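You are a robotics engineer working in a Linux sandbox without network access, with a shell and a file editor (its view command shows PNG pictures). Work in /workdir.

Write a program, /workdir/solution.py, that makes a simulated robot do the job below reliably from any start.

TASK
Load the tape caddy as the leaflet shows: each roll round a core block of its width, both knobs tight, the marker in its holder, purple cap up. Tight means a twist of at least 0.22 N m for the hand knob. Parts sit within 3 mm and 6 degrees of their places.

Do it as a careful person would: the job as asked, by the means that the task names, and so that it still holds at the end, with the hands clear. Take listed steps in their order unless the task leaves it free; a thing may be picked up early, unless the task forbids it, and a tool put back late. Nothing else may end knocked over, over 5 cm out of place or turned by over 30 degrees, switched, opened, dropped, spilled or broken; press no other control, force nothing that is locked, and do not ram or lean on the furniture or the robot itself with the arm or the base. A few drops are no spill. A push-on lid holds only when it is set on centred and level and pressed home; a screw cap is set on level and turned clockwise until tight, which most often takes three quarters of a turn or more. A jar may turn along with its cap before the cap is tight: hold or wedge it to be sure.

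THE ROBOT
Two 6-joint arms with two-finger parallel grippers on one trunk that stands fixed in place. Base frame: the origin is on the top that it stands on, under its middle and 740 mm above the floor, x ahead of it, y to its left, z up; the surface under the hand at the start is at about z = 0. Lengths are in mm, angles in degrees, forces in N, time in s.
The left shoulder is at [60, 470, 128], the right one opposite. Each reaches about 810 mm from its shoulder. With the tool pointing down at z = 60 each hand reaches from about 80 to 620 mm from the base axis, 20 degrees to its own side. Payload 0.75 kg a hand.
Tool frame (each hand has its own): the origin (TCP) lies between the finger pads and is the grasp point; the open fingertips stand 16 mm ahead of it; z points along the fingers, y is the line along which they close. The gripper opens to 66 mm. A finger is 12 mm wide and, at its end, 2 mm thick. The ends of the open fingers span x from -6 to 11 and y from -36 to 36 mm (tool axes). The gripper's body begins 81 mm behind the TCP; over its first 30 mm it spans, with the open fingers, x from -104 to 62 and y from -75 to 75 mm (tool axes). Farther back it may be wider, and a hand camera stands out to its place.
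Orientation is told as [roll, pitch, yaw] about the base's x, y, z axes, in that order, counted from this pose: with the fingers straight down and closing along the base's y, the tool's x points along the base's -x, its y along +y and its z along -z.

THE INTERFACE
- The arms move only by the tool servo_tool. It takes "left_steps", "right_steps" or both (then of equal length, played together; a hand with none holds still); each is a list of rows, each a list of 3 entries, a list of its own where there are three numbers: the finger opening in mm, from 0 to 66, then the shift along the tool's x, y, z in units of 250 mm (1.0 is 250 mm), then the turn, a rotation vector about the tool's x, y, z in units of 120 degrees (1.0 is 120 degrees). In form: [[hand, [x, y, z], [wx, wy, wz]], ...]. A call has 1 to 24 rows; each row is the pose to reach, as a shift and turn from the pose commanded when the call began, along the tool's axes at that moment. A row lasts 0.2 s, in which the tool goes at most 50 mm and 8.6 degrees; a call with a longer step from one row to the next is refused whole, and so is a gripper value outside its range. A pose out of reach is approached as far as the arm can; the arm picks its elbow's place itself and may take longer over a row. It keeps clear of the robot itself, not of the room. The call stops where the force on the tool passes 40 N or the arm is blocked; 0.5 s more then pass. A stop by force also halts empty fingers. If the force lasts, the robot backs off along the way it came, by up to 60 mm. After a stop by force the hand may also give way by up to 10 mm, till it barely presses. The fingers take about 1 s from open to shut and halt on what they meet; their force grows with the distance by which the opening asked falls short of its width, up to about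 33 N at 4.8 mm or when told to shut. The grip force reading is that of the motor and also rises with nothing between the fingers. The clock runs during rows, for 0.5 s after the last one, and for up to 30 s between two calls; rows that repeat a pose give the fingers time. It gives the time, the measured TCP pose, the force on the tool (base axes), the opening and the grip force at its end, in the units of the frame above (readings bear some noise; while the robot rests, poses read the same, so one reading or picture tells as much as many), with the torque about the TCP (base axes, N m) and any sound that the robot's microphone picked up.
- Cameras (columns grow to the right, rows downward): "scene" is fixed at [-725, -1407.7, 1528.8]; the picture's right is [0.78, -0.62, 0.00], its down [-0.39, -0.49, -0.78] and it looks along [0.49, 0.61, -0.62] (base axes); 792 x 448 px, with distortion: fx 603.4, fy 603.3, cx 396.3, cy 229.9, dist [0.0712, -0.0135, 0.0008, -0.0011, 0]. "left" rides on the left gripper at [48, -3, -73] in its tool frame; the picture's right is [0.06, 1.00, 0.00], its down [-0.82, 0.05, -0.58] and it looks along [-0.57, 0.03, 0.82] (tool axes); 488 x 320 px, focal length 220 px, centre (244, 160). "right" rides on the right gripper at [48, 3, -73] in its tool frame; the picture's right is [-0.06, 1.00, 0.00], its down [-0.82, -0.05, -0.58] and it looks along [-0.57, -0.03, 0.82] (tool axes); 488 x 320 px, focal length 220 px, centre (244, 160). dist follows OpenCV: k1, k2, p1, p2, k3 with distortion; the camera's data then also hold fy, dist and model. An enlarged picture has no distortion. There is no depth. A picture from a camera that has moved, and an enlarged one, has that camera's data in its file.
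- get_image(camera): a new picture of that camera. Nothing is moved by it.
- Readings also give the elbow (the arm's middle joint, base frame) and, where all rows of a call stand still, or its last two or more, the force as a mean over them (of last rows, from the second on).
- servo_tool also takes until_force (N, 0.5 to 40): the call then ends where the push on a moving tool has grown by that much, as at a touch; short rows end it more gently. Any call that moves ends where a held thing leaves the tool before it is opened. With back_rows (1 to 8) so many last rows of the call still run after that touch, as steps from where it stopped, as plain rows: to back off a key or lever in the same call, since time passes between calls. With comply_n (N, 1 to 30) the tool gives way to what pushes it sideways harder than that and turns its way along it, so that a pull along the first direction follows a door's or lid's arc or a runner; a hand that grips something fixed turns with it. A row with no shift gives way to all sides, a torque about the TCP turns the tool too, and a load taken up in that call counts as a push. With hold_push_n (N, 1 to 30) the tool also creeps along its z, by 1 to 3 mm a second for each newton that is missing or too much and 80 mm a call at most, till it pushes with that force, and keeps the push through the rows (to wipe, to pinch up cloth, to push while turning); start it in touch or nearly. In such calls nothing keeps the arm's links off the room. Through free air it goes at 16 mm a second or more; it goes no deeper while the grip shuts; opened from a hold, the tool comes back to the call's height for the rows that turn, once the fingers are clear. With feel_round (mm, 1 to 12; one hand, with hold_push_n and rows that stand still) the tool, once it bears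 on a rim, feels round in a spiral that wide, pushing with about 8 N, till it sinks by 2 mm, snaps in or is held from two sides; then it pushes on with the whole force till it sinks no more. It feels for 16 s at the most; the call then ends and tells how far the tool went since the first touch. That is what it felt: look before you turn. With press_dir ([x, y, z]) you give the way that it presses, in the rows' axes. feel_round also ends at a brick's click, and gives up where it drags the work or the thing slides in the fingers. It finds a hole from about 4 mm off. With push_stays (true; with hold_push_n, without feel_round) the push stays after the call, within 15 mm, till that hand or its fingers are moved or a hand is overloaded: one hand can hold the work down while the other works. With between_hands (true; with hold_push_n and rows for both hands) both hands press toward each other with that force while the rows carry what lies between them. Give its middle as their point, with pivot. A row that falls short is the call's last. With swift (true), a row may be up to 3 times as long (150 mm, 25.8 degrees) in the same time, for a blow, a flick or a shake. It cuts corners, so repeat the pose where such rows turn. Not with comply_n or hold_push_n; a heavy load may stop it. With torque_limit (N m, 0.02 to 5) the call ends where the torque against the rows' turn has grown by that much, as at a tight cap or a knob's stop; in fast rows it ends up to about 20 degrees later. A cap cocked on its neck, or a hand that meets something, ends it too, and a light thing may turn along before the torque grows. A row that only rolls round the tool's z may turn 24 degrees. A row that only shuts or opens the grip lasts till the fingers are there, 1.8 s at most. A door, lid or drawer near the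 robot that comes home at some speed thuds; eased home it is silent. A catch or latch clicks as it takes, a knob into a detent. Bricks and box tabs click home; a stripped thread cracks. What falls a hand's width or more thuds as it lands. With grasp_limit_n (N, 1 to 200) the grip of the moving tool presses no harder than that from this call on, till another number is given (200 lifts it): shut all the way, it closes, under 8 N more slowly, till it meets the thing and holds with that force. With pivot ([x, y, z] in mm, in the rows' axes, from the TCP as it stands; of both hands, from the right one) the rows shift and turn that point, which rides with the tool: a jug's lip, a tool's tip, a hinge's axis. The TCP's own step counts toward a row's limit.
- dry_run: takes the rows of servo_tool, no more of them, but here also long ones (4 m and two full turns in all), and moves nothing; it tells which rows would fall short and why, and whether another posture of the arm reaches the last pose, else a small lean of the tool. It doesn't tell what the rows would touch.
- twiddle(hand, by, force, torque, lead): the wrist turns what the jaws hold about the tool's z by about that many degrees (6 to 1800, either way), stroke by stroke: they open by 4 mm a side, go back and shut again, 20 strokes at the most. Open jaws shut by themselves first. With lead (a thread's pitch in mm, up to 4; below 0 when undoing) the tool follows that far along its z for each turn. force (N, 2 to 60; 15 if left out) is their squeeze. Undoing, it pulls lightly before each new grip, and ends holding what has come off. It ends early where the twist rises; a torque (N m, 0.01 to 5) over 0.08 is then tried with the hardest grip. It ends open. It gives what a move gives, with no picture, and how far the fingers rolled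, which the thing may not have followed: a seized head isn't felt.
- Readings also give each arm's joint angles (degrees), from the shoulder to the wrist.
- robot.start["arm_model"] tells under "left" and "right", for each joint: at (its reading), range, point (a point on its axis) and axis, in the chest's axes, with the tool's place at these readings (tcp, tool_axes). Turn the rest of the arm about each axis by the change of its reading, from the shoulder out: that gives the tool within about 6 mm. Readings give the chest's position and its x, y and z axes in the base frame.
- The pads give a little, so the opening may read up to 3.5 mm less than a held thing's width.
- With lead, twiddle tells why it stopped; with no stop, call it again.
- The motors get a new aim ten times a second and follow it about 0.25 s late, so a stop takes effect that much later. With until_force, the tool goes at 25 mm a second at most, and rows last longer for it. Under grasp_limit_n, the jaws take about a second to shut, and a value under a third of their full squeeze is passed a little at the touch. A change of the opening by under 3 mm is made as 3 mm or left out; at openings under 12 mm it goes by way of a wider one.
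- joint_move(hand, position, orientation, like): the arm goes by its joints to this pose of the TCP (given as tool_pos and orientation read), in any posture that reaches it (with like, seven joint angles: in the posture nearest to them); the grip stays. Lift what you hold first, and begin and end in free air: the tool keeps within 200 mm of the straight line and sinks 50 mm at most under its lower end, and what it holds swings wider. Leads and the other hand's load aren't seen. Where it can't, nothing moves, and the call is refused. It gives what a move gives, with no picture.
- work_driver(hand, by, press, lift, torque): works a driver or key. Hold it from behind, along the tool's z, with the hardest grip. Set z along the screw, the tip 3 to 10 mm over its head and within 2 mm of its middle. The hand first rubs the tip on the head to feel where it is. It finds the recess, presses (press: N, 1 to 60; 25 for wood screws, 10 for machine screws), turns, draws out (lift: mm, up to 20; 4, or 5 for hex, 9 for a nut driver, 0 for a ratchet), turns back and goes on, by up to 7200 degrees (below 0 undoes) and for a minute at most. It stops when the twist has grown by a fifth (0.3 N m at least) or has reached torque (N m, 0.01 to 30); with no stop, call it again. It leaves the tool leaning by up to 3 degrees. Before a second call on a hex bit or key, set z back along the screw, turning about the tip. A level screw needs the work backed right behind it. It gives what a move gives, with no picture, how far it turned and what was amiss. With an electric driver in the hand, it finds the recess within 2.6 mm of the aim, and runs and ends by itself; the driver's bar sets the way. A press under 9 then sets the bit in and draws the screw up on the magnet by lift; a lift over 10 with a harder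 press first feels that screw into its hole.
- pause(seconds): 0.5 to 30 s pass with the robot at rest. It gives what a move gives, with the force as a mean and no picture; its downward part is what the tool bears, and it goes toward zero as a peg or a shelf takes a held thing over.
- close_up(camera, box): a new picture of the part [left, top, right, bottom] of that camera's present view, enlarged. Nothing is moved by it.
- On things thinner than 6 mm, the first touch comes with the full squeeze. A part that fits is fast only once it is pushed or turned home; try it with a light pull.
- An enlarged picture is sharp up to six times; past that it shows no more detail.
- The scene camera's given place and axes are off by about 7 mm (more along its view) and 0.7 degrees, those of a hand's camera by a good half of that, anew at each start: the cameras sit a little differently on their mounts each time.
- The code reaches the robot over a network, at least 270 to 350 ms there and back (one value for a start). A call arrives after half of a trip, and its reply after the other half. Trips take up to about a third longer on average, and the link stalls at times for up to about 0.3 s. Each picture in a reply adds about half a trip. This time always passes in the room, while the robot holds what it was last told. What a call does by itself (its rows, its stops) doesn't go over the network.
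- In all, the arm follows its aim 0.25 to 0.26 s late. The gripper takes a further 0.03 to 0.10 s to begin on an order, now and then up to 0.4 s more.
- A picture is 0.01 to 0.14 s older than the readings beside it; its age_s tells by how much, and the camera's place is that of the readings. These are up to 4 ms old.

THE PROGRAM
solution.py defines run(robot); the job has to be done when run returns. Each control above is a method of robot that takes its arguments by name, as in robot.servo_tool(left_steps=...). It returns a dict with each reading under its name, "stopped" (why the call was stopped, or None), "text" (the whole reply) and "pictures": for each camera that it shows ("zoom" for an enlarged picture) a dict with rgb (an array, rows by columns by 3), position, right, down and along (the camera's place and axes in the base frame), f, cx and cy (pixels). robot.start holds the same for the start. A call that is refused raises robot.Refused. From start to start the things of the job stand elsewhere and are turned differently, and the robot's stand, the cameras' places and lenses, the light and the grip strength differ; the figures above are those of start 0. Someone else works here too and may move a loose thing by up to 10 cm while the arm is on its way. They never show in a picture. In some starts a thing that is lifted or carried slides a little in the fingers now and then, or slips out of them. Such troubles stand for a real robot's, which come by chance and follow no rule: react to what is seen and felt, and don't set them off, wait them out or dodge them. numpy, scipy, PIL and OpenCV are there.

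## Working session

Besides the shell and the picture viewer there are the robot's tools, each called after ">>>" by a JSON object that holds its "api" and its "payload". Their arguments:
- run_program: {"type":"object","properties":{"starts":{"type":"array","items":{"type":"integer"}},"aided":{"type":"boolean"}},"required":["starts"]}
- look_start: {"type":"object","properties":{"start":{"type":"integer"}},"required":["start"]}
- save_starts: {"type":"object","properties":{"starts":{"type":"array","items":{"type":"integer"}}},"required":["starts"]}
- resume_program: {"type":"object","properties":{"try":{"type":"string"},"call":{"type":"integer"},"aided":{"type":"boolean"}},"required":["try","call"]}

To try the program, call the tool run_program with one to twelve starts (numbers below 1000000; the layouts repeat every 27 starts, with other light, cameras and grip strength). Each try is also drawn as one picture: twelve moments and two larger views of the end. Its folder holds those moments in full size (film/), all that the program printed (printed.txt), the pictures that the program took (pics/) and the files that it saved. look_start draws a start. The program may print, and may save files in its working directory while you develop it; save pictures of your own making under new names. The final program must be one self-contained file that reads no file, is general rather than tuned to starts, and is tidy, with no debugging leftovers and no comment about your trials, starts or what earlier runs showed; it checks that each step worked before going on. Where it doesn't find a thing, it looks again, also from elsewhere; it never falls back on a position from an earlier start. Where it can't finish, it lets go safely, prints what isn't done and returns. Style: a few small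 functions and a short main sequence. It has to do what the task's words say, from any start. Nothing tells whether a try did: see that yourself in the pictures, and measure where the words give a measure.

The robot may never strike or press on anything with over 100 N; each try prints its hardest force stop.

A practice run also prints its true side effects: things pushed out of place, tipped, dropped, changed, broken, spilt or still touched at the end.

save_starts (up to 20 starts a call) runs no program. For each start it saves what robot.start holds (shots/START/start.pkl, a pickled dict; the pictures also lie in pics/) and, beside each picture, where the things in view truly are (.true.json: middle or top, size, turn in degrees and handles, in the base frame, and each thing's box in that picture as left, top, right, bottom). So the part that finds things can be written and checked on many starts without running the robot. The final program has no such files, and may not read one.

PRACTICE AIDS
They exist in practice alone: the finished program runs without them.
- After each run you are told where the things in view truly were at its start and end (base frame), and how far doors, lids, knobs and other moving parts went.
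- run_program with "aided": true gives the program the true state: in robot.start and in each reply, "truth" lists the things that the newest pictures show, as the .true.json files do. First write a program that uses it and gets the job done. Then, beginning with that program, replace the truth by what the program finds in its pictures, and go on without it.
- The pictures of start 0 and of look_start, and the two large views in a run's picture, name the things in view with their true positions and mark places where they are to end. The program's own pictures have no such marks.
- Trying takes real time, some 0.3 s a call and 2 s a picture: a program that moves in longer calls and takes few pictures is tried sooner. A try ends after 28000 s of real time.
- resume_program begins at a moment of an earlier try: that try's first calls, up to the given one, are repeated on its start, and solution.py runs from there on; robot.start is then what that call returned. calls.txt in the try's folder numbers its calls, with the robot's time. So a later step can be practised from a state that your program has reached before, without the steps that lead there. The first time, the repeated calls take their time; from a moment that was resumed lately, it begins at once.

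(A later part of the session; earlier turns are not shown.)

```bash
cd /workdir && cat src/h_handle.py
```

```text
# ---------------------------------------------------------------- handling

# How each kind of part is held: width between the fingers, depth of the fingertips, lean of the hand.
GRASPS = {THICK: (34, 20, 20), THIN: (34, 15, 20), YOKE: (32, 10, 15), KNOB: (32, 14, 0), MARKER: (19, 24, 15),
          **{shape: (shape.radius - 38, 17, 26 if shape is GREEN else 20) for shape in ROLLS}}
GRIP_PLAY = np.array([4, 3, 4, 1.5 * DEG, 5 * DEG, 3 * DEG])
RESTS = (pose(), pose(pitch=90), pose(roll=90), pose(pitch=180))  # each is a quarter turn from the one before
PER_REST = 3000  # what each further quarter turn counts against a hold
SPOTS = ((205, 0), (195, 50), (195, -50), (175, 0), (190, 100), (190, -100))


def spins(shape):
    return [pose(yaw=yaw) for yaw in np.arange(22.5 if shape is KNOB else 0, 360, shape.period or 15)]


def holds(shape, arm, passing):
    """Poses of the tool in a part's frame: those for loading it, or any at all. A roll is taken by its wall."""
    width, bite, lean = GRASPS[shape]
    along = {YOKE: -38, KNOB: 0}.get(shape, PAD_X)
    aside = -arm.side * (shape.radius - width / 2) if shape in ROLLS else 0
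    pads, leans = [pose(along, aside, shape.top - bite / 2)], [lean]
    if passing:
        leans = range(-170, 190, 10) if shape is KNOB else range(-60, 70, 10)
        if shape.either_way_up:
            pads.append(pose(along, shape.outline[:, 1].max() - bite / 2, shape.top / 2, roll=-90))
    return [spin @ pad @ pose(pitch=-lean) @ DOWN @ pose(z=bite / 2 - 16) for spin, pad, lean in product(spins(shape), pads, leans)]


def width_in(shape, hold):
    return shape.top if abs(hold[2, 1]) > 0.7 else GRASPS[shape][0]


def resting(shape, hold, margin):
    """The first of the RESTS that leaves the hand clear of the table: its number and the tool's pose for it."""
    for number, turn in enumerate(RESTS):
        lying = max((turn @ spin for spin in spins(shape)), key=lambda T: -(T @ hold)[2, 2])
        tool = raised(lying, -apply(lying, shape.cloud)[:, 2].min() if number else 0) @ hold
        if apply(tool, HAND_CORNERS)[:, 2].min() > margin:
            break
    return number, tool


def weighed(scene, arm, part, hold, passing):
    """What speaks against a hold, and the hold drawn back till the fingertips clear the table."""
    tool, gap = part.pose @ hold, width_in(part.shape, hold) + 20
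    if tool[2, 2] > -0.45 or np.linalg.norm(arm.to_wrist(tool @ pose(z=-40))) > SPAN - 20:
        return np.inf, hold
    tips = apply(tool, [(PAD_X + x, y, 16) for x, y in rectangle(6, gap / 2)])
    back = max(0, 1.5 - scene.lowest(tips)) / -tool[2, 2]
    hold, tool = hold @ pose(z=-back), tool @ pose(z=-back)
    way = (tool, tool @ pose(z=-85), raised(tool, 100 if passing else 190))
    if back > 7 or scene.lowest(apply(tool, HAND_CORNERS)) < 8 or not all(map(arm.at_ease, way)):
        return np.inf, hold
    room = scene.clearance(arm, [tool, tool @ pose(z=-30)], gap, part)
    number, put_down = resting(part.shape, hold, 10)
    tilts = tilt_of(tool @ DOWN) ** 2 + tilt_of(put_down @ DOWN) ** 2
    twist = abs(wrapped(yaw_of(tool @ DOWN) - arm.bearing(tool)))
    cost = PER_REST * number + 500 * arm.tries_near(tool) + tilts / 10 + twist + 10 * back - 25 * min(room, 8)
    return (cost if room > 1 else np.inf), hold


def best_hold(scene, arms, part, passing):
    """The arm and the hold that are best for the part as it lies, or None twice."""
    options = [(*weighed(scene, arm, part, hold, passing), arm) for arm in arms for hold in holds(part.shape, arm, passing)]
    for _, hold, arm in sorted((option for option in options if option[0] < np.inf), key=lambda option: option[0])[:20]:
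        scene.rest(scene.partner(arm))
        tool = part.pose @ hold
        nearer = pose(*-8 * pose(yaw=arm.bearing(tool))[:3, 0]) @ tool
        if arm.reaches(nearer) and arm.reaches(tool @ pose(z=-40)):
            return arm, hold
    return None, None


def turns_further(scene, part, number):
    """Could a part that lies in the rest of this number be taken so as to put it down in a better one?"""
    return any(weighed(scene, arm, part, hold, True)[0] < PER_REST * (number - 0.5)
               for arm in scene.arms for hold in holds(part.shape, arm, True))


def gripping(arm):
    return abs(arm.gap() - width_in(arm.held.shape, inv(arm.grip))) < 6


def fit_for_loading(shape, grip):
    """Is the part still deep enough in the fingers, and a knob in line with the wrist that is to turn it?"""
    depth = shape.top - apply(inv(grip), [PAD_X, 0, 16])[2]
    return depth > 0.4 * GRASPS[shape][1] and (shape is not KNOB or tilt_of(grip @ DOWN) < 7)


def regard(scene, arm):
    """Measure how the part lies in the hand; gives the picture."""
    view, part = arm.look(), arm.held
    slips = [pose(*(way * axis)) for way in (-3, 3) for axis in np.eye(3)] + [pose(pitch=-7), pose(pitch=7)]
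    motions = [view.tool @ slip @ inv(view.tool) for slip in slips] + [pose(z=-slide) for slide in range(7, 24, 4)]
    for _ in range(4):
        match = best_fit(part, [view], scene.others(part), GRIP_PLAY, motions, axes=view.tool[:3, :3])
        if match > 0.78:
            break
    note("regard", part.shape.name, match, twist_to(arm.grip, inv(view.tool) @ part.pose) / spread(1, 1, 1, 1), arm.gap())  #DBG
    show(view, [part], "regard")  #DBG
    if match < 0.62 or not gripping(arm):
        raise Trouble(f"the {part.shape.name} does not lie in the hand as it should")
    arm.grip = inv(view.tool) @ part.pose
    if not (arm.passing or fit_for_loading(part.shape, arm.grip)):
        arm.passing = True
        raise Trouble(f"the {part.shape.name} has slid in the fingers")
    return view


def approach(scene, arms, part, passing):
    """Bring an open hand over the part, watching that it stays put; gives the arm and its hold, or None twice."""
    for needed in (0.55, 0.45, 0.4, 0.4):
        arm, hold = best_hold(scene, arms, part, passing)
        if arm is None and part.shape.either_way_up and tilt_of(part.pose) > 60:
            part.pose = part.pose @ pose(z=part.shape.top, roll=180)  # let its other face count as its top
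            arm, hold = best_hold(scene, arms, part, passing)
        if arm is None:
            return None, None
        note("pick", arm.name, part.shape.name, (part.pose @ hold)[:3, 3], yaw_of(part.pose @ hold @ DOWN), tilt_of(part.pose @ hold @ DOWN), resting(part.shape, hold, 10)[0])  #DBG
        arm.asked_gap = OPEN
        scene.travel(arm, part.pose @ hold @ pose(z=-85))
        if scene.confirm(arm, part, needed):
            arm.asked_gap = min(width_in(part.shape, hold) + 20, OPEN)
            arm.move(part.pose @ hold @ pose(z=-36), step=20)
            if scene.confirm(arm, part, needed):
                return arm, hold
    raise Trouble(f"the {part.shape.name} could not be made out")


def pick(scene, arms, part, passing):
    """Take the part up with one of the arms; False if none has a hold on it."""
    arm, hold = approach(scene, arms, part, passing)
    if arm is None:
        return False
    tool = part.pose @ hold
    if arm.feel(tool @ pose(z=-9), within=4) > 9 or arm.feel(tool) > 6:
        arm.tried.append(tool)
        raise Trouble(f"the fingers did not get down to the {part.shape.name}")
    arm.jaws(0)
    note("gap", arm.gap(), arm.read("grip_force"))  #DBG
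    arm.held, arm.grip, arm.passing = part, inv(arm.tool()) @ part.pose, passing
    if not gripping(arm):
        raise Trouble(f"the fingers missed the {part.shape.name}")
    arm.lift(95 if part.shape is MARKER else 35)
    regard(scene, arm)
    return True


def tool_for(arm, place, heading):
    """The tool's pose that brings the held part to place, with the hand turned about to heading."""
    turn, period = wrapped(heading - yaw_of(place @ inv(arm.grip) @ DOWN)), arm.held.shape.period
    return place @ pose(yaw=turn - wrapped(turn, period) if period else turn) @ inv(arm.grip)


def release(arm, by):
    arm.held = None
    arm.jaws(arm.gap() + by)
    arm.lift(25)


def set_down(scene, arm):
    """Put the held part, as upright as the hold allows, on a free spot of the table that both arms reach."""
    part = arm.held
    scene.rest(scene.partner(arm))
    number, tool = resting(part.shape, inv(arm.grip), 0)
    headings = np.array([0, 50, -50, 100, -100, 150]) - 90 * arm.side - yaw_of(tool @ DOWN)
    goals = filter(arm.at_ease, (pose(x, y, 0, heading) @ tool for heading in headings for x, y in SPOTS))
    leeway = 12
    for goal in sorted(goals, key=lambda goal: 5 * arm.tries_near(goal) - min(scene.clearance(arm, [goal], OPEN), 25)):
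        if not arm.reaches(goal) or number and not turns_further(scene, Part(part.shape, goal @ arm.grip), number):
            continue
        note("set_down", arm.name, goal[:3, 3], yaw_of(goal @ DOWN), tilt_of(goal @ DOWN), tilt_of(goal @ arm.grip))  #DBG
        scene.travel(arm, raised(goal, 60))
        arm.move(raised(goal, 25), step=15)
        short = arm.feel(raised(goal, -3), within=4.5)
        if short < leeway:
            part.pose = nudged(goal, twist_to(goal, arm.tool()) * [1, 1, 0, 0, 0, 1]) @ arm.grip
            arm.tried += [goal] if number else []
            release(arm, 16)
            return
        leeway = min(short + 4, 32)  # as early a touch on the next spot means that the part hangs low
    raise Trouble(f"there is no free spot for the {part.shape.name}")


def fetch(scene, arm, part):
    """Get the part into this arm's hand, by way of the table if the arm can't take it as it lies."""
    for _ in range(5):
        for hand in scene.arms:
            if hand.held and hand.passing:
                set_down(scene, hand)
        if arm.held or pick(scene, [arm], part, False):
            return
        if not pick(scene, scene.arms, part, True):
            break
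    raise Trouble(f"no hold was found on the {part.shape.name}")


def line_up(scene, arm, spot, heading, entry):
    """Bring the held part to rest at the height entry over its spot on the caddy; gives the tool's pose on that spot."""
    part = arm.held
    hover = raised(spot, entry + 22 if part.shape is MARKER else max(entry + 22, STUD_TOP + 20 - spot[2, 3]))
    aside = pose(70 if part.shape in ROLLS else -35)  # from there the camera sees the stud
    scene.rest(scene.partner(arm))
    scene.travel(arm, tool_for(arm, scene.caddy.pose @ aside @ hover, heading))
    caddy = scene.caddy_in(regard(scene, arm))
    if caddy is None:
        scene.search_caddy(scene.partner(arm))
        raise Trouble("the caddy was not where it had been")
    arm.move(tool_for(arm, caddy @ hover, heading), step=25)
    snap(scene, "before settle")  #DBG
    for _ in range(3):
        arm.settle(tool_for(arm, caddy @ raised(spot, entry), heading))
        regard(scene, arm)
        note("off", twist_to(part.pose, caddy @ raised(spot, entry))[:3])  #DBG
        if np.linalg.norm(twist_to(part.pose, caddy @ raised(spot, entry))[:2]) < 1.3:
            break
    snap(scene, "settled")  #DBG
    return tool_for(arm, caddy @ spot, heading)


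def seated(scene, arm, part, spot):
    """Look at a part that has been let go, if need be from several sides, and tell whether it sits on its spot."""
    views = [arm.look()]
    for turn in (0, 50, None):
        caddy = scene.caddy_in(views[-1])
        place = (scene.caddy.pose if caddy is None else caddy) @ spot
        part.pose = place
        match = fit(part, views, scene.parts, spread(2, 5, 2, 5))
        miss = twist_to(place, part.pose)
        show(views[-1], [part, scene.caddy], "placed")  #DBG
        note("placed", part.shape.name, match, miss / spread(1, 1, 1, 1))  #DBG
        if match > 0.6 and (np.abs(miss) < spread(4, 6, 4, 5)).all():
            play = [1, 1, 0, 0, 0, 0] if part.shape in ROLLS else [0, 0, 0, 0, 0, 1]
            part.pose = nudged(scene.caddy.pose @ spot, miss * play)
            return True
        if turn is not None:
            views.append(scene.look_at(arm, place, turn))
    return False


def insert(scene, arm, part, spot, aim):
    """Lower a part onto its rod or studs, round its block or into its holder."""
    fetch(scene, arm, part)
    if part.shape is MARKER:
        heading, mouth = arm.bearing(scene.caddy.pose @ spot), HOLDER_TOP
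    else:
        heading = yaw_of(scene.caddy.pose) - 90 * arm.side
        mouth = spot[2, 3] + part.shape.top if part.shape in ROLLS else STUD_TOP
    goal = line_up(scene, arm, aim @ spot, heading, mouth + 7 - spot[2, 3])
    palm_room = goal[2, 3] + 81 / -goal[2, 2] - STUD_TOP
    early = max(-3, 4 - palm_room) if part.shape in (THICK, THIN) else -3
    if arm.feel(raised(goal, early), within=4.5) > 14:
        arm.look()  #DBG
        raise Trouble(f"the {part.shape.name} did not go down")
    snap(scene, "lowered")  #DBG
    release(arm, 7)
    arm.move(raised(arm.tool(), max(STUD_TOP + 40 - arm.tool()[2, 3], 20)), step=25)
    if not seated(scene, arm, part, spot):
        raise Trouble(f"the {part.shape.name} does not sit in its place")


# ---------------------------------------------------------------- the knobs

TWIST = 0.3       # N m
KNOB_HOLD = 24.5  # height of the hand over the knob's foot


def holds_fast(arm):
    """Try the held part with a light pull."""
    height = arm.tool()[2, 3]
    for step in range(1, 10):
        arm.rise(4)
        note("  pull", arm.tool()[2, 3] - height, arm.read("ft_force"))  #DBG
        if arm.read("ft_force")[2] < -9:
            arm.rise(-4 * step)
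            return True
        if arm.tool()[2, 3] > height + 8:
            break
    return False


def start_thread(scene, arm, knob, spot):
    """Set the held knob on its stud and give it a first turn under a light push."""
    heading = arm.bearing(scene.caddy.pose @ spot) + 145
    spot = pose(*spot[:2, 3], STUD_TOP, heading + 22.5 - yaw_of(scene.caddy.pose))
    arm.move(raised(line_up(scene, arm, spot, heading, 6), -6), step=3)
    for _ in range(5):
        note("  press", knob.pose[2, 3], arm.read("ft_force"))  #DBG
        if arm.read("ft_force")[2] < 7:
            arm.rise(-4)
    height, track = knob.pose[2, 3], []  #DBG
    for _ in range(3):
        arm.roll(101, 10, torque_limit=TWIST)
        track.append(knob.pose[:3, 3])  #DBG
    wander = np.linalg.norm((track - np.mean(track, axis=0))[:, :2], axis=1).max()  #DBG
    note("thread", height - knob.pose[2, 3], wander, np.ravel(track - (scene.caddy.pose @ spot)[:3, 3]))  #DBG
    if not holds_fast(arm):
        arm.roll(-((heading + 22 - yaw_of(arm.tool() @ DOWN)) % 360), 16)
        raise Trouble("the knob's thread did not take")


def regrip(arm, knob):
    """Let go of the knob, wind the wrist back by whole lobes, look at the knob and take it again."""
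    arm.held = None
    arm.jaws(58)
    back = 45 * round((135 - wrapped(yaw_of(arm.tool() @ DOWN) - arm.bearing(knob.pose))) / 45)
    arm.rise(20)
    arm.roll(-back, abs(back) // 22 + 1)
    arm.rise(-20)
    heading, view = yaw_of(arm.tool() @ DOWN), arm.look()
    knob.pose = pose(*knob.pose[:3, 3], heading + 22.5)
    turns = [knob.pose @ pose(yaw=yaw) @ inv(knob.pose) for yaw in (-15, 15)]
    match = best_fit(knob, [view], [], spread(1.5, 3, 0.1, 8), turns)
    show(view, [knob], "knob")  #DBG
    note("knob", match, knob.pose[:3, 3], (inv(view.tool) @ knob.pose)[:3, 3])  #DBG
    if match < 0.6:
        raise Trouble("the knob is not on its stud")
    hold = pose(*knob.pose[:2, 3], knob.pose[2, 3] + KNOB_HOLD, heading + wrapped(yaw_of(knob.pose) + 22.5 - heading, 45)) @ DOWN
    if (np.abs(twist_to(arm.tool(), hold)) > spread(2.5, 3.5, 3, 10)).any():
        arm.settle(hold, within=1.3)
    arm.jaws(0)


def fasten(scene, arm, knob, spot, aim):
    """Screw a knob down until it stands on the yoke and twice withstands the twist."""
    if arm.held or np.linalg.norm((inv(scene.caddy.pose @ spot) @ knob.pose)[:3, 3] / [5, 5, 12]) > 1:
        fetch(scene, arm, knob)
        start_thread(scene, arm, knob, aim @ spot)
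    else:
        over = pose(*knob.pose[:3, 3], arm.bearing(knob.pose) + 135) @ DOWN
        arm.asked_gap = OPEN
        scene.travel(arm, raised(over, 60))
        arm.settle(raised(over, KNOB_HOLD), within=2)
    for _ in range(14):
        regrip(arm, knob)
        snap(scene, "regripped")  #DBG
        tight = arm.roll(225, 24, torque_limit=TWIST) and arm.roll(24, 12, torque_limit=TWIST)
        if tight and knob.pose[2, 3] < YOKE_TOP + 3.5:
            note("tight", knob.pose[2, 3], [t["centre"] for t in arm.link.robot.log[-1][2].get("truth", []) if "knob" in t["name"]])  #DBG
            release(arm, 24)
            drag = twist_to(scene.caddy.pose @ spot, knob.pose) * [1, 1, 0, 0, 0, 0]
            scene.move_caddy(nudged(scene.caddy.pose, 0.7 * drag))
            knob.pose = pose(*(scene.caddy.pose @ spot)[:3, 3], yaw_of(arm.tool() @ DOWN) + 22.5)
            return
    raise Trouble("the knob did not get tight")
```

```bash
cd /workdir && cut -c1-170 runs/032_start32/out.txt | sed -E 's/ +/ /g' | sed -n 1,112p; cat dev/d42.py; cat dev/e18.py dev/e18a.py
```

```text
[156 282] cand [ 551.37 -134.1 0. ] 0.6365909
[156 282] cand [ 555.37 -142.1 0. ] 0.5764267
[156 282] cand [ 559.37 -130.1 0. ] 0.5448214
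[156 282] cand [ 547.37 -142.1 8. ] 0.5370636
[156 282] cand [ 515.37 -238.1 32. ] 0.5281118
[156 282] cand [ 523.37 -142.1 0. ] 0.5244763
[156 282] cand [ 563.37 -138.1 0. ] 0.51705873
[156 282] cand [ 531.37 -138.1 0. ] 0.51639366
[156 282] cand [ 543.37 -134.1 8. ] 0.50357556
[156 282] cand [ 511.37 -238.1 0. ] 0.49960804
[156 282] cand [ 475.37 -214.1 0. ] 0.4966612
[156 282] cand [ 479.37 -222.1 0. ] 0.4912811
[156 282] found thin core block [ 552.29 -136.16 16.42] 91.25 0.84 [109.54 89.16 58.93]
[156 282] SNAP locate 9 4
[158 282] pick right thin core block [ 552. -136.71 33.7 ] 100.21 20.30 2
[160 294] confirm thin core block 0.90 [ 0.14 -0.01 0.05 -0. 0. 0.14]
[162 296] confirm thin core block 0.90 [-0.02 -0.58 0.08 0. 0. -0.29]
[163 299] feel [ 0.86 -0.68 0.8 -0.02 -0.15 -0.02] [1.2, 0.5, 2.0]
[164 300] feel [ 0.03 -0.07 -0.84 -0.04 -0.06 0.01] [-0.1, 0.2, 1.7]
[165 302] gap 23.80 33.20
[167 304] regard thin core block 0.82 [-0.19 1.03 -0.23 -1.22 -0.18 0.44] 23.80
[168 304] set_down right [217.5 -0.58 31.14] 90.00 19.90 90.00
[173 317] feel [-0.4 -0.82 -2.38 -0.18 0.08 -0.08] [-0.2, -0.4, 5.4]
[177 321] pick right thin core block [217.69 -5.96 33.46] -90.04 30.00 1
[181 330] confirm thin core block 0.88 [ 0.24 -0.08 -0.13 -0. -0. -0.63]
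[183 332] confirm thin core block 0.89 [-0.14 -0.2 -0.06 -0. -0. -0.08]
[184 335] feel [ 1.03 -0.94 1.34 0.01 0.01 -0.21] [-2.4, -4.8, 1.5]
[185 337] feel [-0.01 -0.03 -0.73 0.11 -0.16 -0.01] [-1.8, -3.7, 1.4]
[186 338] gap 24.40 33.10
[188 340] regard thin core block 0.88 [ 0.81 0.24 0.51 -0.08 1.27 -0.01] 24.40
[198 340] set_down right [227.02 -1.8 41.81] 140.00 61.09 90.00
[202 357] feel [ 0.42 -2.41 -2.28 -0.1 0.11 0.53] [-0.9, -1.5, 5.0]
[207 361] pick right thin core block [206.71 5.09 46.27] 49.63 30.00 1
[211 368] confirm thin core block 0.64 [ 2.18 -1.67 -0.28 0.01 0. -3.63]
[213 371] confirm thin core block 0.63 [-0.08 0.52 -0.23 0.02 0. 0.84]
[214 373] feel [ 0.95 -0.54 0.06 0.38 0.09 0.11] [-0.9, -3.1, 1.9]
[215 375] feel [-0.57 -0.63 -1.72 -0.43 0.25 -0.04] [-0.6, -0.7, 3.1]
[216 376] feel [-0.98 -0.43 0.07 -0.2 -0.09 -0.09] [-0.8, -2.2, 1.7]
[217 377] gap 32.80 33.00
[219 379] regard thin core block 0.92 [-0.36 -0.95 0.43 -2.62 -0.52 1.48] 32.80
[224 379] set_down right [188.77 78.42 44.78] 90.00 29.30 90.00
[228 390] feel [-1.48 -1.68 -2.64 -0.83 0.19 0.4 ] [-0.1, 0.1, 6.1]
[234 400] pick left thin core block [191.5 98.42 46.27] -92.36 30.00 1
[236 403] confirm thin core block 0.65 [-4.9 1.68 -0.1 -0. -0.01 -2.87]
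[238 405] confirm thin core block 0.62 [-0. 0.06 0. 0. -0.02 0.86]
[239 408] feel [ 2.05 -1.38 3.16 -0.49 -0.45 0.56] [-2.2, 3.9, 0.9]
[240 409] feel [-0.1 0.06 0.46 0.08 -0.16 -0.2 ] [-1.4, 4.7, 1.4]
[241 410] gap 32.80 33.00
[243 412] regard thin core block 0.94 [-0.08 0.13 -1.33 -3.1 -1.63 3.69] 32.80
[246 412] set_down left [196.81 -30.86 45.49] -90.00 28.72 90.00
[250 421] feel [-2.11 2.49 -3.27 0.59 -0.04 -0.37] [0.6, 1.8, 5.0]
[256 431] pick right thin core block [197.45 -49.26 46.27] 86.14 30.00 1
[258 434] confirm thin core block 0.59 [-5.34 -1.05 -0.2 0.01 -0.02 4.97]
[260 436] confirm thin core block 0.59 [ 0.11 -0.55 -0.15 0. -0.02 -0.69]
[261 439] feel [ 0.39 1.09 -0.81 0.05 -0.09 -0.58] [-1.7, -4.6, 1.0]
[262 440] feel [ 0.17 -0.6 -0.68 0.24 0. -0.03] [-1.6, -4.1, 1.7]
[263 442] gap 33.10 33.70
[265 444] regard thin core block 0.96 [-1.6 -0.68 -0.51 4.23 -0.74 -3.56] 33.10
[265 444] TROUBLE no hold was found on the thin core block
[265 444] SNAP trouble
[267 446] regard thin core block 0.91 [-0.43 -0.06 -0.18 0.2 -0.37 0.15] 33.10
[269 446] set_down right [197.36 30.13 46.74] 90.00 29.74 90.00
[273 454] feel [-1.11 -1.88 -3.27 0.02 0.06 -0.12] [-0.3, -1.9, 6.0]
[279 464] pick left thin core block [196.28 48.63 46.27] -86.17 30.00 1
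[281 467] confirm thin core block 0.63 [ 4.12 1.83 -0.1 -0. 0.01 2.87]
[283 469] confirm thin core block 0.60 [ 0.05 0.12 -0. -0. 0.02 -0.25]
[284 472] feel [ 0.48 -4.48 4.42 -0.78 -0.54 -0.1 ] [-1.9, 3.6, 1.2]
[285 473] feel [ 1.11 0.87 -0.99 -0.12 0.21 0.14] [-1.0, 3.6, 1.2]
[286 475] gap 32.80 33.20
[288 477] regard thin core block 0.94 [-0.49 -0.54 -0.52 3.59 -0.56 -2.43] 32.80
[292 477] set_down left [188.25 -80.29 47.04] -90.00 29.77 90.00
[296 487] feel [ 1.61 0.73 -3.19 0.67 0.2 0.2 ] [0.6, 0.9, 8.3]
[303 497] pick right thin core block [187.91 -96.61 46.27] 92.98 30.00 1
[305 500] confirm thin core block 0.60 [-4.41 -1.6 -0.25 0.01 -0.01 3.87]
[307 502] confirm thin core block 0.60 [ 0.53 0.01 -0.22 0.01 -0.02 -1.04]
[308 505] feel [ 2.84 1.67 0.46 0.34 -0.28 0.18] [0.3, -2.0, 1.5]
[309 506] feel [ 1.69 2.17 1.41 0.64 -0.15 -0.37] [-1.6, -4.5, 1.9]
[310 508] gap 32.80 32.30
[312 510] regard thin core block 0.90 [-1.58 1.09 -0.33 0.41 -0.59 -2.16] 32.80
[317 510] set_down right [222.96 -14.01 44.42] 140.00 29.30 90.00
[321 520] feel [-1.48 -1.88 -3.13 -0.29 -0.07 0.42] [0.3, -0.8, 5.8]
[325 524] pick right thin core block [208.19 0.76 40.42] 142.11 40.00 0
[329 531] confirm thin core block 0.74 [-4.08 -3.11 -0.2 -0. -0.01 -2.51]
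[331 533] confirm thin core block 0.77 [ 0.02 -0.32 -0.14 -0. -0.01 0.86]
[332 535] feel [ 0.71 -0.76 0.97 -0.15 -0.41 0.04] [0.3, 11.6, -1.9]
[333 537] feel [ 0.48 -0.24 -0.02 -0.2 -0.11 -0.25] [1.0, 11.5, -3.2]
[334 538] gap 32.80 33.10
[336 540] regard thin core block 0.89 [-0.1 0.29 -0.03 3.4 0.15 2.51] 32.80
[337 540] set_down right [178.62 -2.42 22.74] 140.00 50.26 0.00
[341 550] feel [ 0.91 -0.82 -1.86 -0.27 -0.44 -0.14] [-3.1, -5.0, 8.4]
[346 556] pick right thin core block [174.48 0.84 25.09] 136.08 20.00 0
[349 560] confirm thin core block 0.93 [-0.15 1.05 -0.21 -0. -0. -0.64]
[351 562] confirm thin core block 0.95 [-0.01 -0.14 -0.09 0. 0. 0.06]
[352 565] feel [ 1.22 -1.87 0.46 -0.16 -0.22 0.28] [-0.3, 1.0, 1.4]
[353 566] feel [-0.38 1.3 0.12 0.25 -0.07 0.21] [0.0, -2.3, 1.5]
[354 568] gap 32.80 33.10
[356 570] regard thin core block 0.92 [-0.44 0.73 0.66 -0.08 0.46 0.17] 32.80
[358 573] regard thin core block 0.93 [-0.26 -0.02 0.12 -0.16 -1.23 0.26] 32.80
[358 573] caddy_in 0.84 [-0.25 0.34 0.04 0.17 0.03 -0.02]
[358 573] caddy_in 0.85 [-0.01 0.04 0.04 0.18 0.03 0.01]
[359 576] SNAP before settle
[361 581] settle [-0.56 -0.92 0.35 0.01 -0.22 -0.14]
[362 583] settle [ 1.03 1.07 -0.87 -0.12 0.34 0.26]
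[363 586] settle [ 0.04 -0.23 0.74 -0.01 0.06 0.06]
[364 586] regard thin core block 0.87 [ 0.3 0.06 0.04 0.26 -0.01 -0.28] 32.80
[364 586] off [0.06 0.04 0.88]
[364 586] SNAP settled
[365 592] feel [ 0.37 0.05 0.04 0.12 -0.14 -0.3 ] [0.1, -0.8, 1.4]
[365 592] SNAP lowered
[369 597] caddy_in 0.85 [-0.12 -0.14 -0.26 0.07 -0.04 -0.07]
[369 597] caddy_in 0.86 [-0.01 -0.02 -0.26 0.06 -0.04 0. ]
[369 597] placed thin core block 0.83 [-0.02 -1.47 3.71 0.15 -0.06 -0.15]
# why are holds rejected? d42.py RUN SNAP PARTINDEX
from off import *
S=load(); S.snap=S.show=lambda *a:None
def scene_at(run,n):
    log=pickle.load(open(f'/workdir/runs/{run}/log.pkl','rb')); s=pickle.load(open(f'/workdir/runs/{run}/snaps.pkl','rb'))[n]
    sh={x.name:x for x in S.LOOSE+[S.CADDY,S.TRAY]}
    sc=S.Scene(Fake(log[0][2])); sc.parts=[S.Part(sh[k],T) for k,T in s['parts']]; sc.caddy=sc.parts[0]; sc.loaded=[sc.parts[i] for i in s['loaded']]
    sc.left.link.state=[r for _,_,r in log[:n+1] if 'left_tool_pos' in r][-1]
    for a,d in zip(sc.arms,s['arms']): a.errors=d['errors']
    return sc,log,s
if __name__=='__main__':
    run,n=sys.argv[1],int(sys.argv[2]); sc,log,s=scene_at(run,n)
    part=sc.parts[int(sys.argv[3])]; print(s['label'],part.shape.name); print(part.pose)
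    for flip in (0,1):
      for arm in sc.arms:
        for hold in S.holds(part.shape,arm,True):
            tool=part.pose@hold
            if tool[2,2]>-0.45 or np.linalg.norm(arm.to_wrist(tool@S.pose(z=-40)))>S.SPAN-20: continue
            c,h=S.weighed(sc,arm,part,hold,True); gap=S.width_in(part.shape,hold)+20
            if c<np.inf or len(sys.argv)>4: print(flip,arm.name,tool[:3,3],tool[:3,2],round(c),'' ) if c<np.inf else print(flip,arm.name,tool[:3,3],tool[:3,2],'ease',[int(arm.at_ease(T)) for T in (tool,tool@S.pose(z=-85),S.raised(tool,100))],'low',round(sc.lowest(S.apply(tool,S.HAND_CORNERS))),'room',round(sc.clearance(arm,[tool,tool@S.pose(z=-30)],gap,part),1))
      part.pose=part.pose@S.pose(z=part.shape.top,roll=180)
    for i in range(n-4,n+1): print(i,log[i][0],log[i][2]['text'][:150] if log[i][0]=='dry_run' else '')
def run(robot):
    scene=restore(robot,RUN[0],RUN[1])
    part=scene.parts[RUN[2]]; scene.search(min(scene.arms,key=lambda a:np.linalg.norm(twist_to(a.tool(),part.pose)[:3])),part)
    step=LEAFLET[len(scene.loaded)]
    try: load(scene,*step)
    except Trouble as t: note('GAVE UP',t); print(t)
    withdraw(scene)
RUN=('031_start32',147,9)
```

```bash
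cd /workdir && echo "RUN=('031_start35',467,5)" > dev/e18a.py; python3 dev/build.py dev/e18.py dev/e18a.py; cat dev/build.py; cat dev/e17.py; cat dev/dbg.py
```

```text
# build.py [final | experiment.py]
import sys,glob
src=''.join(open(f).read() for f in sorted(glob.glob('/workdir/src/*.py')))
if sys.argv[1:]==['final']:
    src=''.join(l for l in src.splitlines(True) if '#DBG' not in l)
else:
    src+=open('/workdir/dev/dbg.py').read()+''.join(open(f).read() for f in sys.argv[1:])+'\nrun=dev_wrap(run)\n'
compile(src,'solution.py','exec'); open('/workdir/solution.py','w').write(src.rstrip()+'\n')
# stress test: let go of carried parts at random moments
_plain=Arm.follow; _plan={'n':None}; _rng=[None]; PROB=dict(knob=1.0,marker=1.0,yoke=0.5,tape=0.4,block=0.3)
def _follow(self,poses,**options):
    if self.held and _plan['n'] is not None and not options and len(poses)>3:
        _plan['n']-=1
        if _plan['n']<0:
            _plan['n']=None; part=self.held; k=_rng[0].integers(2,len(poses)+1)
            rows=self.rows(poses[:k]+[poses[k-1]]*3); key=list(rows)[0]
            for r in rows[key][k-1:]: r[0]=min(66,self.gap()+24)
            self.command('servo_tool',**rows); self.jaws(0); r=self.link.call('get_image',camera='scene'); c=part.pose[:3,3]
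            name=part.shape.name; note('DROPPED',name,self.name,c,[(t['centre'],t['tilt']) for t in r.get('truth',[]) if name.split()[-1][:4] in t['name'] and name.split()[0] in t['name'].replace('chalk','marker').replace('carrying','yoke') and np.linalg.norm(np.array(t['centre'][:2])-c[:2])<150])
            return 'the held thing left the tool'
    return _plain(self,poses,**options)
Arm.follow=_follow
_load=load
def load(scene,shape,point,height):
    if _rng[0] is None: _rng[0]=np.random.default_rng(int(abs(scene.link_seed)))
    _plan['n']=_rng[0].integers(0,4) if _rng[0].random()<PROB[shape.name.split()[-1]] else None
    _load(scene,shape,point,height)
Scene.link_seed=property(lambda s: 10*s.left.link.robot.start['left_tool_pos'][0]+1000*s.left.link.robot.start['right_tool_pos'][2])
# ---- dev only
import pickle, time, traceback
_out=[]; _link=[None]
def note(*a):
    with np.printoptions(precision=2,suppress=True,linewidth=200):
        _out.append(f"[{_link[0].n if _link[0] else 0} {_link[0].t if _link[0] else 0:.0f}] "+' '.join(f'{x:.2f}' if isinstance(x,float) else str(x) for x in a))
class Log:
    def __init__(s,robot):
        s.r=robot; s.log=[]; s.Refused=robot.Refused; s.start=robot.start; s.n=0; s.t=0; s.add('start',{},robot.start); _link[0]=s; s.snaps={}
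    def add(s,n,k,r):
        d={a:b for a,b in r.items() if a not in('pictures',)}
        d['pictures']={c:{a:b for a,b in p.items() if a!='rgb'} for c,p in r.get('pictures',{}).items()}
        s.log.append((n,k,d)); s.elbow=max(vars(s).get('elbow',0),r.get('left_elbow',[0,0,0])[1]); s.t=r.get('t',s.t)
    def __getattr__(s,n):
        def f(**k):
            r=getattr(s.r,n)(**k); s.n+=1; s.add(n,k,r); return r
        return f
def dev_wrap(fn):
    def run(robot):
        rb=Log(robot)
        try: fn(rb)
        except Exception: note(traceback.format_exc()); print(traceback.format_exc()[-600:])
        finally:
            note('max elbow y',rb.elbow)
            pickle.dump(rb.log,open('log.pkl','wb')); pickle.dump(rb.snaps,open('snaps.pkl','wb')); open('out.txt','w').write('\n'.join(_out)+'\n')
    return run
SHAPES={s.name:s for s in LOOSE+[CADDY,TRAY]}
def snap(scene,label):
    L=_link[0]; P=scene.parts
    L.snaps[L.n]=dict(label=label,parts=[(p.shape.name,p.pose.copy()) for p in P],loaded=[P.index(p) for p in scene.loaded],extra={k:v for k,v in vars(scene).items() if isinstance(v,(int,float,str))},
        arms=[dict(errors=a.errors.copy(),asked_gap=a.asked_gap,passing=a.passing,grip=a.grip,held=P.index(a.held) if a.held else None,model=a.model,chest=a.chest) for a in scene.arms])
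    note('SNAP',label)
def restore(robot,run,n):
    s=pickle.load(open(f'/workdir/runs/{run}/snaps.pkl','rb'))[n]
    robot.start=dict(robot.start); robot.start['arm_model']={h:a['model'] for h,a in zip(('left','right'),s['arms'])}; robot.start.setdefault('chest position',s['arms'][0]['chest'])
    robot.log[0][2]['arm_model']=robot.start['arm_model']; robot.n=n; robot.first=n
    scene=Scene(robot); scene.parts=[Part(SHAPES[k],T) for k,T in s['parts']]; scene.caddy=scene.parts[0]; scene.loaded=[scene.parts[i] for i in s['loaded']] if 'loaded' in s else [p for p in scene.parts[3:] if np.linalg.norm(p.pose[:2,3]-scene.caddy.pose[:2,3])<100]
    for a,d in zip(scene.arms,s['arms']):
        a.errors,a.asked_gap,a.grip,a.doubt=d['errors'],d['asked_gap'],d['grip'],2.0; a.passing=d.get('passing',False); a.held=None if d['held'] is None else scene.parts[d['held']]
    return scene
def show(view,parts,label,n=None):
    import os; os.makedirs('ov',exist_ok=True); k=2
    pickle.dump(dict(image=view.image.round().astype(np.uint8),camera=view.camera,tool=view.tool,gap=view.gap,focal=view.focal,centre=view.centre,fingers=view.fingers,parts=[(p.shape.name,p.pose) for p in parts]),open(f'ov/{_link[0].n:04d}_{label}.pkl','wb'))
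    im=cv2.resize(np.clip(view.image[:,:,::-1],0,255).astype(np.uint8),None,fx=k,fy=k,interpolation=cv2.INTER_CUBIC)
    for p in parts[:n]:
        X=view.edges(p,parts)[0]
        for u in view.project(X)[0]: cv2.circle(im,(int((u[0]+.5)*k),int((u[1]+.5)*k)),1,(255,0,255),-1)
    cv2.imwrite(f'ov/{_link[0].n:04d}_{label}.jpg',im)
def brief(r): return ' | '.join(l for l in r['text'].split('\n') if not l.startswith(('left_','chest','right_')))
def go_on(scene):
    try:
        for step in LEAFLET[len(scene.loaded):]:
            snap(scene,f"step {len(scene.loaded)}"); load(scene,*step)
    except Trouble as t: note('GAVE UP',t); print(t)
    withdraw(scene)
```

>>> {"api": "resume_program", "payload": {"try": "031_start35", "call": 467, "aided": true}}

```text
start 35: the program ran to its end; ended at 990 s after 114 calls; force stops 1, the hardest at 40 N; side effects: none; picture: runs/033_start35/film.png
truly, at the start (base frame, mm): caddy base middle [397.0, -16.0, 72.0], turned -89.0 degrees; thick core block middle [242.0, -235.0, 31.0], turned -90.0 degrees; blue court tape middle [237.0, 240.0, 31.0], turned -90.0 degrees; thin core block middle [446.0, -235.0, 19.0], turned -90.0 degrees; green court tape middle [295.0, 360.0, 19.0], turned -90.0 degrees; thick core block middle [310.0, -235.0, 31.0], turned -90.0 degrees; red court tape middle [428.0, 359.0, 31.0], turned -90.0 degrees; thick core block middle [514.0, -235.0, 31.0], turned -90.0 degrees; orange court tape middle [467.0, 239.0, 31.0], turned -90.0 degrees; thin core block middle [378.0, -235.0, 19.0], turned -90.0 degrees; yellow court tape middle [352.0, 240.0, 19.0], turned -90.0 degrees; carrying yoke middle [316.0, -333.0, 13.0], turned -1.0 degrees; chalk marker middle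 [508.0, -380.0, 65.0], turned -90.0 degrees; hand knob middle [277.0, -400.0, 17.0], turned -113.0 degrees; hand knob middle [396.0, -400.0, 17.0], turned 29.0 degrees; parts tray middle [378.0, -300.0, 13.0], turned -90.0 degrees
truly, at the end (base frame, mm): caddy base middle [397.0, -16.0, 72.0], turned -89.0 degrees; thick core block middle [413.0, 59.0, 43.0], turned -88.0 degrees; blue court tape middle [412.0, 59.0, 43.0], turned -156.0 degrees; thin core block middle [416.0, -91.0, 31.0], turned -89.0 degrees; green court tape middle [417.0, -90.0, 31.0], turned -130.0 degrees; thick core block middle [414.0, 59.0, 93.0], turned -89.0 degrees; red court tape middle [415.0, 58.0, 93.0], turned -165.0 degrees; thick core block middle [416.0, -91.0, 68.0], turned -89.0 degrees; orange court tape middle [467.0, 239.0, 31.0], turned -90.0 degrees; thin core block middle [378.0, -235.0, 19.0], turned -90.0 degrees; yellow court tape middle [352.0, 240.0, 19.0], turned -90.0 degrees; carrying yoke middle [316.0, -333.0, 13.0], turned -1.0 degrees; chalk marker middle [508.0, -380.0, 65.0], turned -90.0 degrees; hand knob middle [277.0, -400.0, 17.0], turned -113.0 degrees; hand knob middle [395.0, -400.0, 17.0], turned 29.0 degrees; parts tray middle [352.0, 300.0, 8.0], turned -90.0 degrees
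Trying again: the left arm fell short
Trying again: the right arm was stopped: stopped in row 4 (right hand): the force on the tool passed its limit at 40 N (the readings are from after the stop); the commanded pose is now the measured one
```

```bash
cd /workdir && cut -c1-200 runs/033_start35/out.txt | sed -E 's/ +/ /g' | grep -v cand | sed -n 1,90p
```

```text
[476 803] found red tape [514.71 45.09 46.95] 89.71 0.84 [172.53 58.33 46. ]
[476 803] SNAP locate 5 4
[478 803] pick left red tape [510.44 92.26 39.41] 168.81 33.52 0
[479 812] TROUBLE the left arm fell short
[479 812] SNAP trouble
[490 832] found red tape [514.35 45. 47.35] 90.31 0.82 [98.63 34.44 28.59]
[490 832] SNAP locate 5 4
[493 840] pick right red tape [506.8 24.68 90.03] 70.38 29.92 1
[495 845] confirm red tape 0.88 [-0.98 -0.14 0.04 0. 0.01 -0.15]
[497 847] confirm red tape 0.90 [ 0.25 0.33 -0.02 0. 0.01 -0.08]
[498 850] feel [-0.86 1.06 0.3 0.11 -0.03 -0.17] [-8.8, -8.3, -1.5]
[499 851] feel [-0.42 -0.96 -0.15 -0.15 -0.12 0.03] [-8.8, -8.4, -0.9]
[500 853] gap 49.30 25.00
[502 855] regard red tape 0.91 [-1.22 0.55 0.21 -1.14 0.01 0.39] 49.30
[503 855] set_down right [229.15 3.55 96.31] 90.00 1.16 90.00
[504 859] stopped right stopped in row 4 (right hand): the force on the tool passed its limit at 40 N (the readings are from after the [487.45 7.96 148.24] [-1.4, -1.3, -1.3]
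[504 859] TROUBLE the right arm was stopped: stopped in row 4 (right hand): the force on the tool passed its limit at 40 N (the readings are from after the stop); the commanded pose is now the measure
[504 859] SNAP trouble
[506 860] regard red tape 0.93 [ 0.61 0.13 0.15 0.81 -0. -0.32] 49.30
[507 860] set_down right [229.95 4.16 96.11] 90.00 0.43 90.00
[512 871] feel [-0.57 0.13 -4.57 -0.38 0.19 -0.09] [3.1, 7.3, -1.1]
[513 872] feel [ 0.16 -0.66 -3.67 -0.78 0.1 -0.1 ] [1.8, 3.7, -1.6]
[517 875] pick right red tape [207.36 44.44 44.59] 17.45 51.62 0
[520 882] confirm red tape 0.49 [-0.58 6.16 -0.03 0. -0.02 2.59]
[530 900] found red tape [229.56 6.18 47.29] 89.96 0.74 [122.05 45.5 36.11]
[530 900] SNAP locate 5 4
[532 900] pick right red tape [250.59 -37.24 55.54] 179.96 39.96 0
[534 907] confirm red tape 0.67 [-0.32 -0.22 -0.03 -0. 0.03 0.41]
[536 909] confirm red tape 0.78 [-0.04 -0.29 0.22 -0. 0.01 0.01]
[537 911] feel [-1.11 0.74 -1.03 0.42 -0.21 -0.02] [7.4, 10.1, -1.3]
[538 913] feel [-0.4 -0.76 0.31 -0.41 0.31 -0.25] [7.3, 9.0, -1.2]
[539 915] gap 12.90 24.80
[541 916] regard red tape 0.95 [-5.12 1.43 2.75 -0.78 2.27 -0.92] 12.90
[542 916] set_down right [152.37 -45.65 50.87] 90.00 47.95 0.00
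[546 929] stopped right stopped in row 16 (right hand): the force on the tool changed by as much as was asked; the commanded pose now [151.97 -47.78 53.38] [1.2, 5.1, 2.9]
[546 929] feel [ 0.4 2.14 -5.51 -0.78 0.45 0.06] [1.2, 5.1, 2.9]
[552 937] pick left red tape [152.8 -63.88 48.05] -74.28 20.00 0
[554 941] confirm red tape 0.85 [-0.67 -2.3 0.46 -0. 0.01 -0. ]
[556 943] confirm red tape 0.94 [-0.18 0.17 0.19 -0.01 0. -0. ]
[557 946] feel [ 1.46 0.44 -0.2 0.05 0.07 0.02] [-1.8, 7.2, 0.3]
[558 948] feel [-0.64 0.85 0.43 -0.27 -0.28 0.01] [-2.9, 7.3, 1.4]
[559 949] gap 11.20 24.80
[561 951] regard red tape 0.89 [-1.21 -0.34 -0.42 -0.05 -0.24 -0.01] 11.20
[565 959] regard red tape 0.82 [ 0.3 -0.34 0.05 0.33 0.15 -0.12] 11.20
[565 959] caddy_in 0.78 [ 0.23 -0.09 -0.6 -0.16 0.21 0.17]
[565 959] caddy_in 0.81 [ 0.28 0.82 -0.08 -0.29 0.11 0.05]
[566 962] SNAP before settle
[568 966] settle [ 0.36 0.74 0.79 0.24 -0.14 -0.1 ]
[569 969] settle [ 0.64 -0.28 -0.89 -0.15 0.15 0.03]
[570 969] regard red tape 0.88 [-0.16 -0.07 -0.02 0.09 0.14 -0.03] 11.20
[570 969] off [ 0.59 -0.24 -1.08]
[570 969] SNAP settled
[571 974] feel [ 0.26 1.74 -3.12 0.15 0.03 0.08] [1.2, -0.7, 7.9]
[572 975] SNAP lowered
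[576 980] caddy_in 0.84 [-0.41 -0.5 0.22 -0.18 0.21 0.08]
[576 980] caddy_in 0.84 [-0.03 -0.03 0.23 -0.18 0.2 -0. ]
[576 980] placed red tape 0.98 [ 0.64 -1.12 -0.46 0.05 0.03 -0. ]
[581 990] max elbow y 495.10
```

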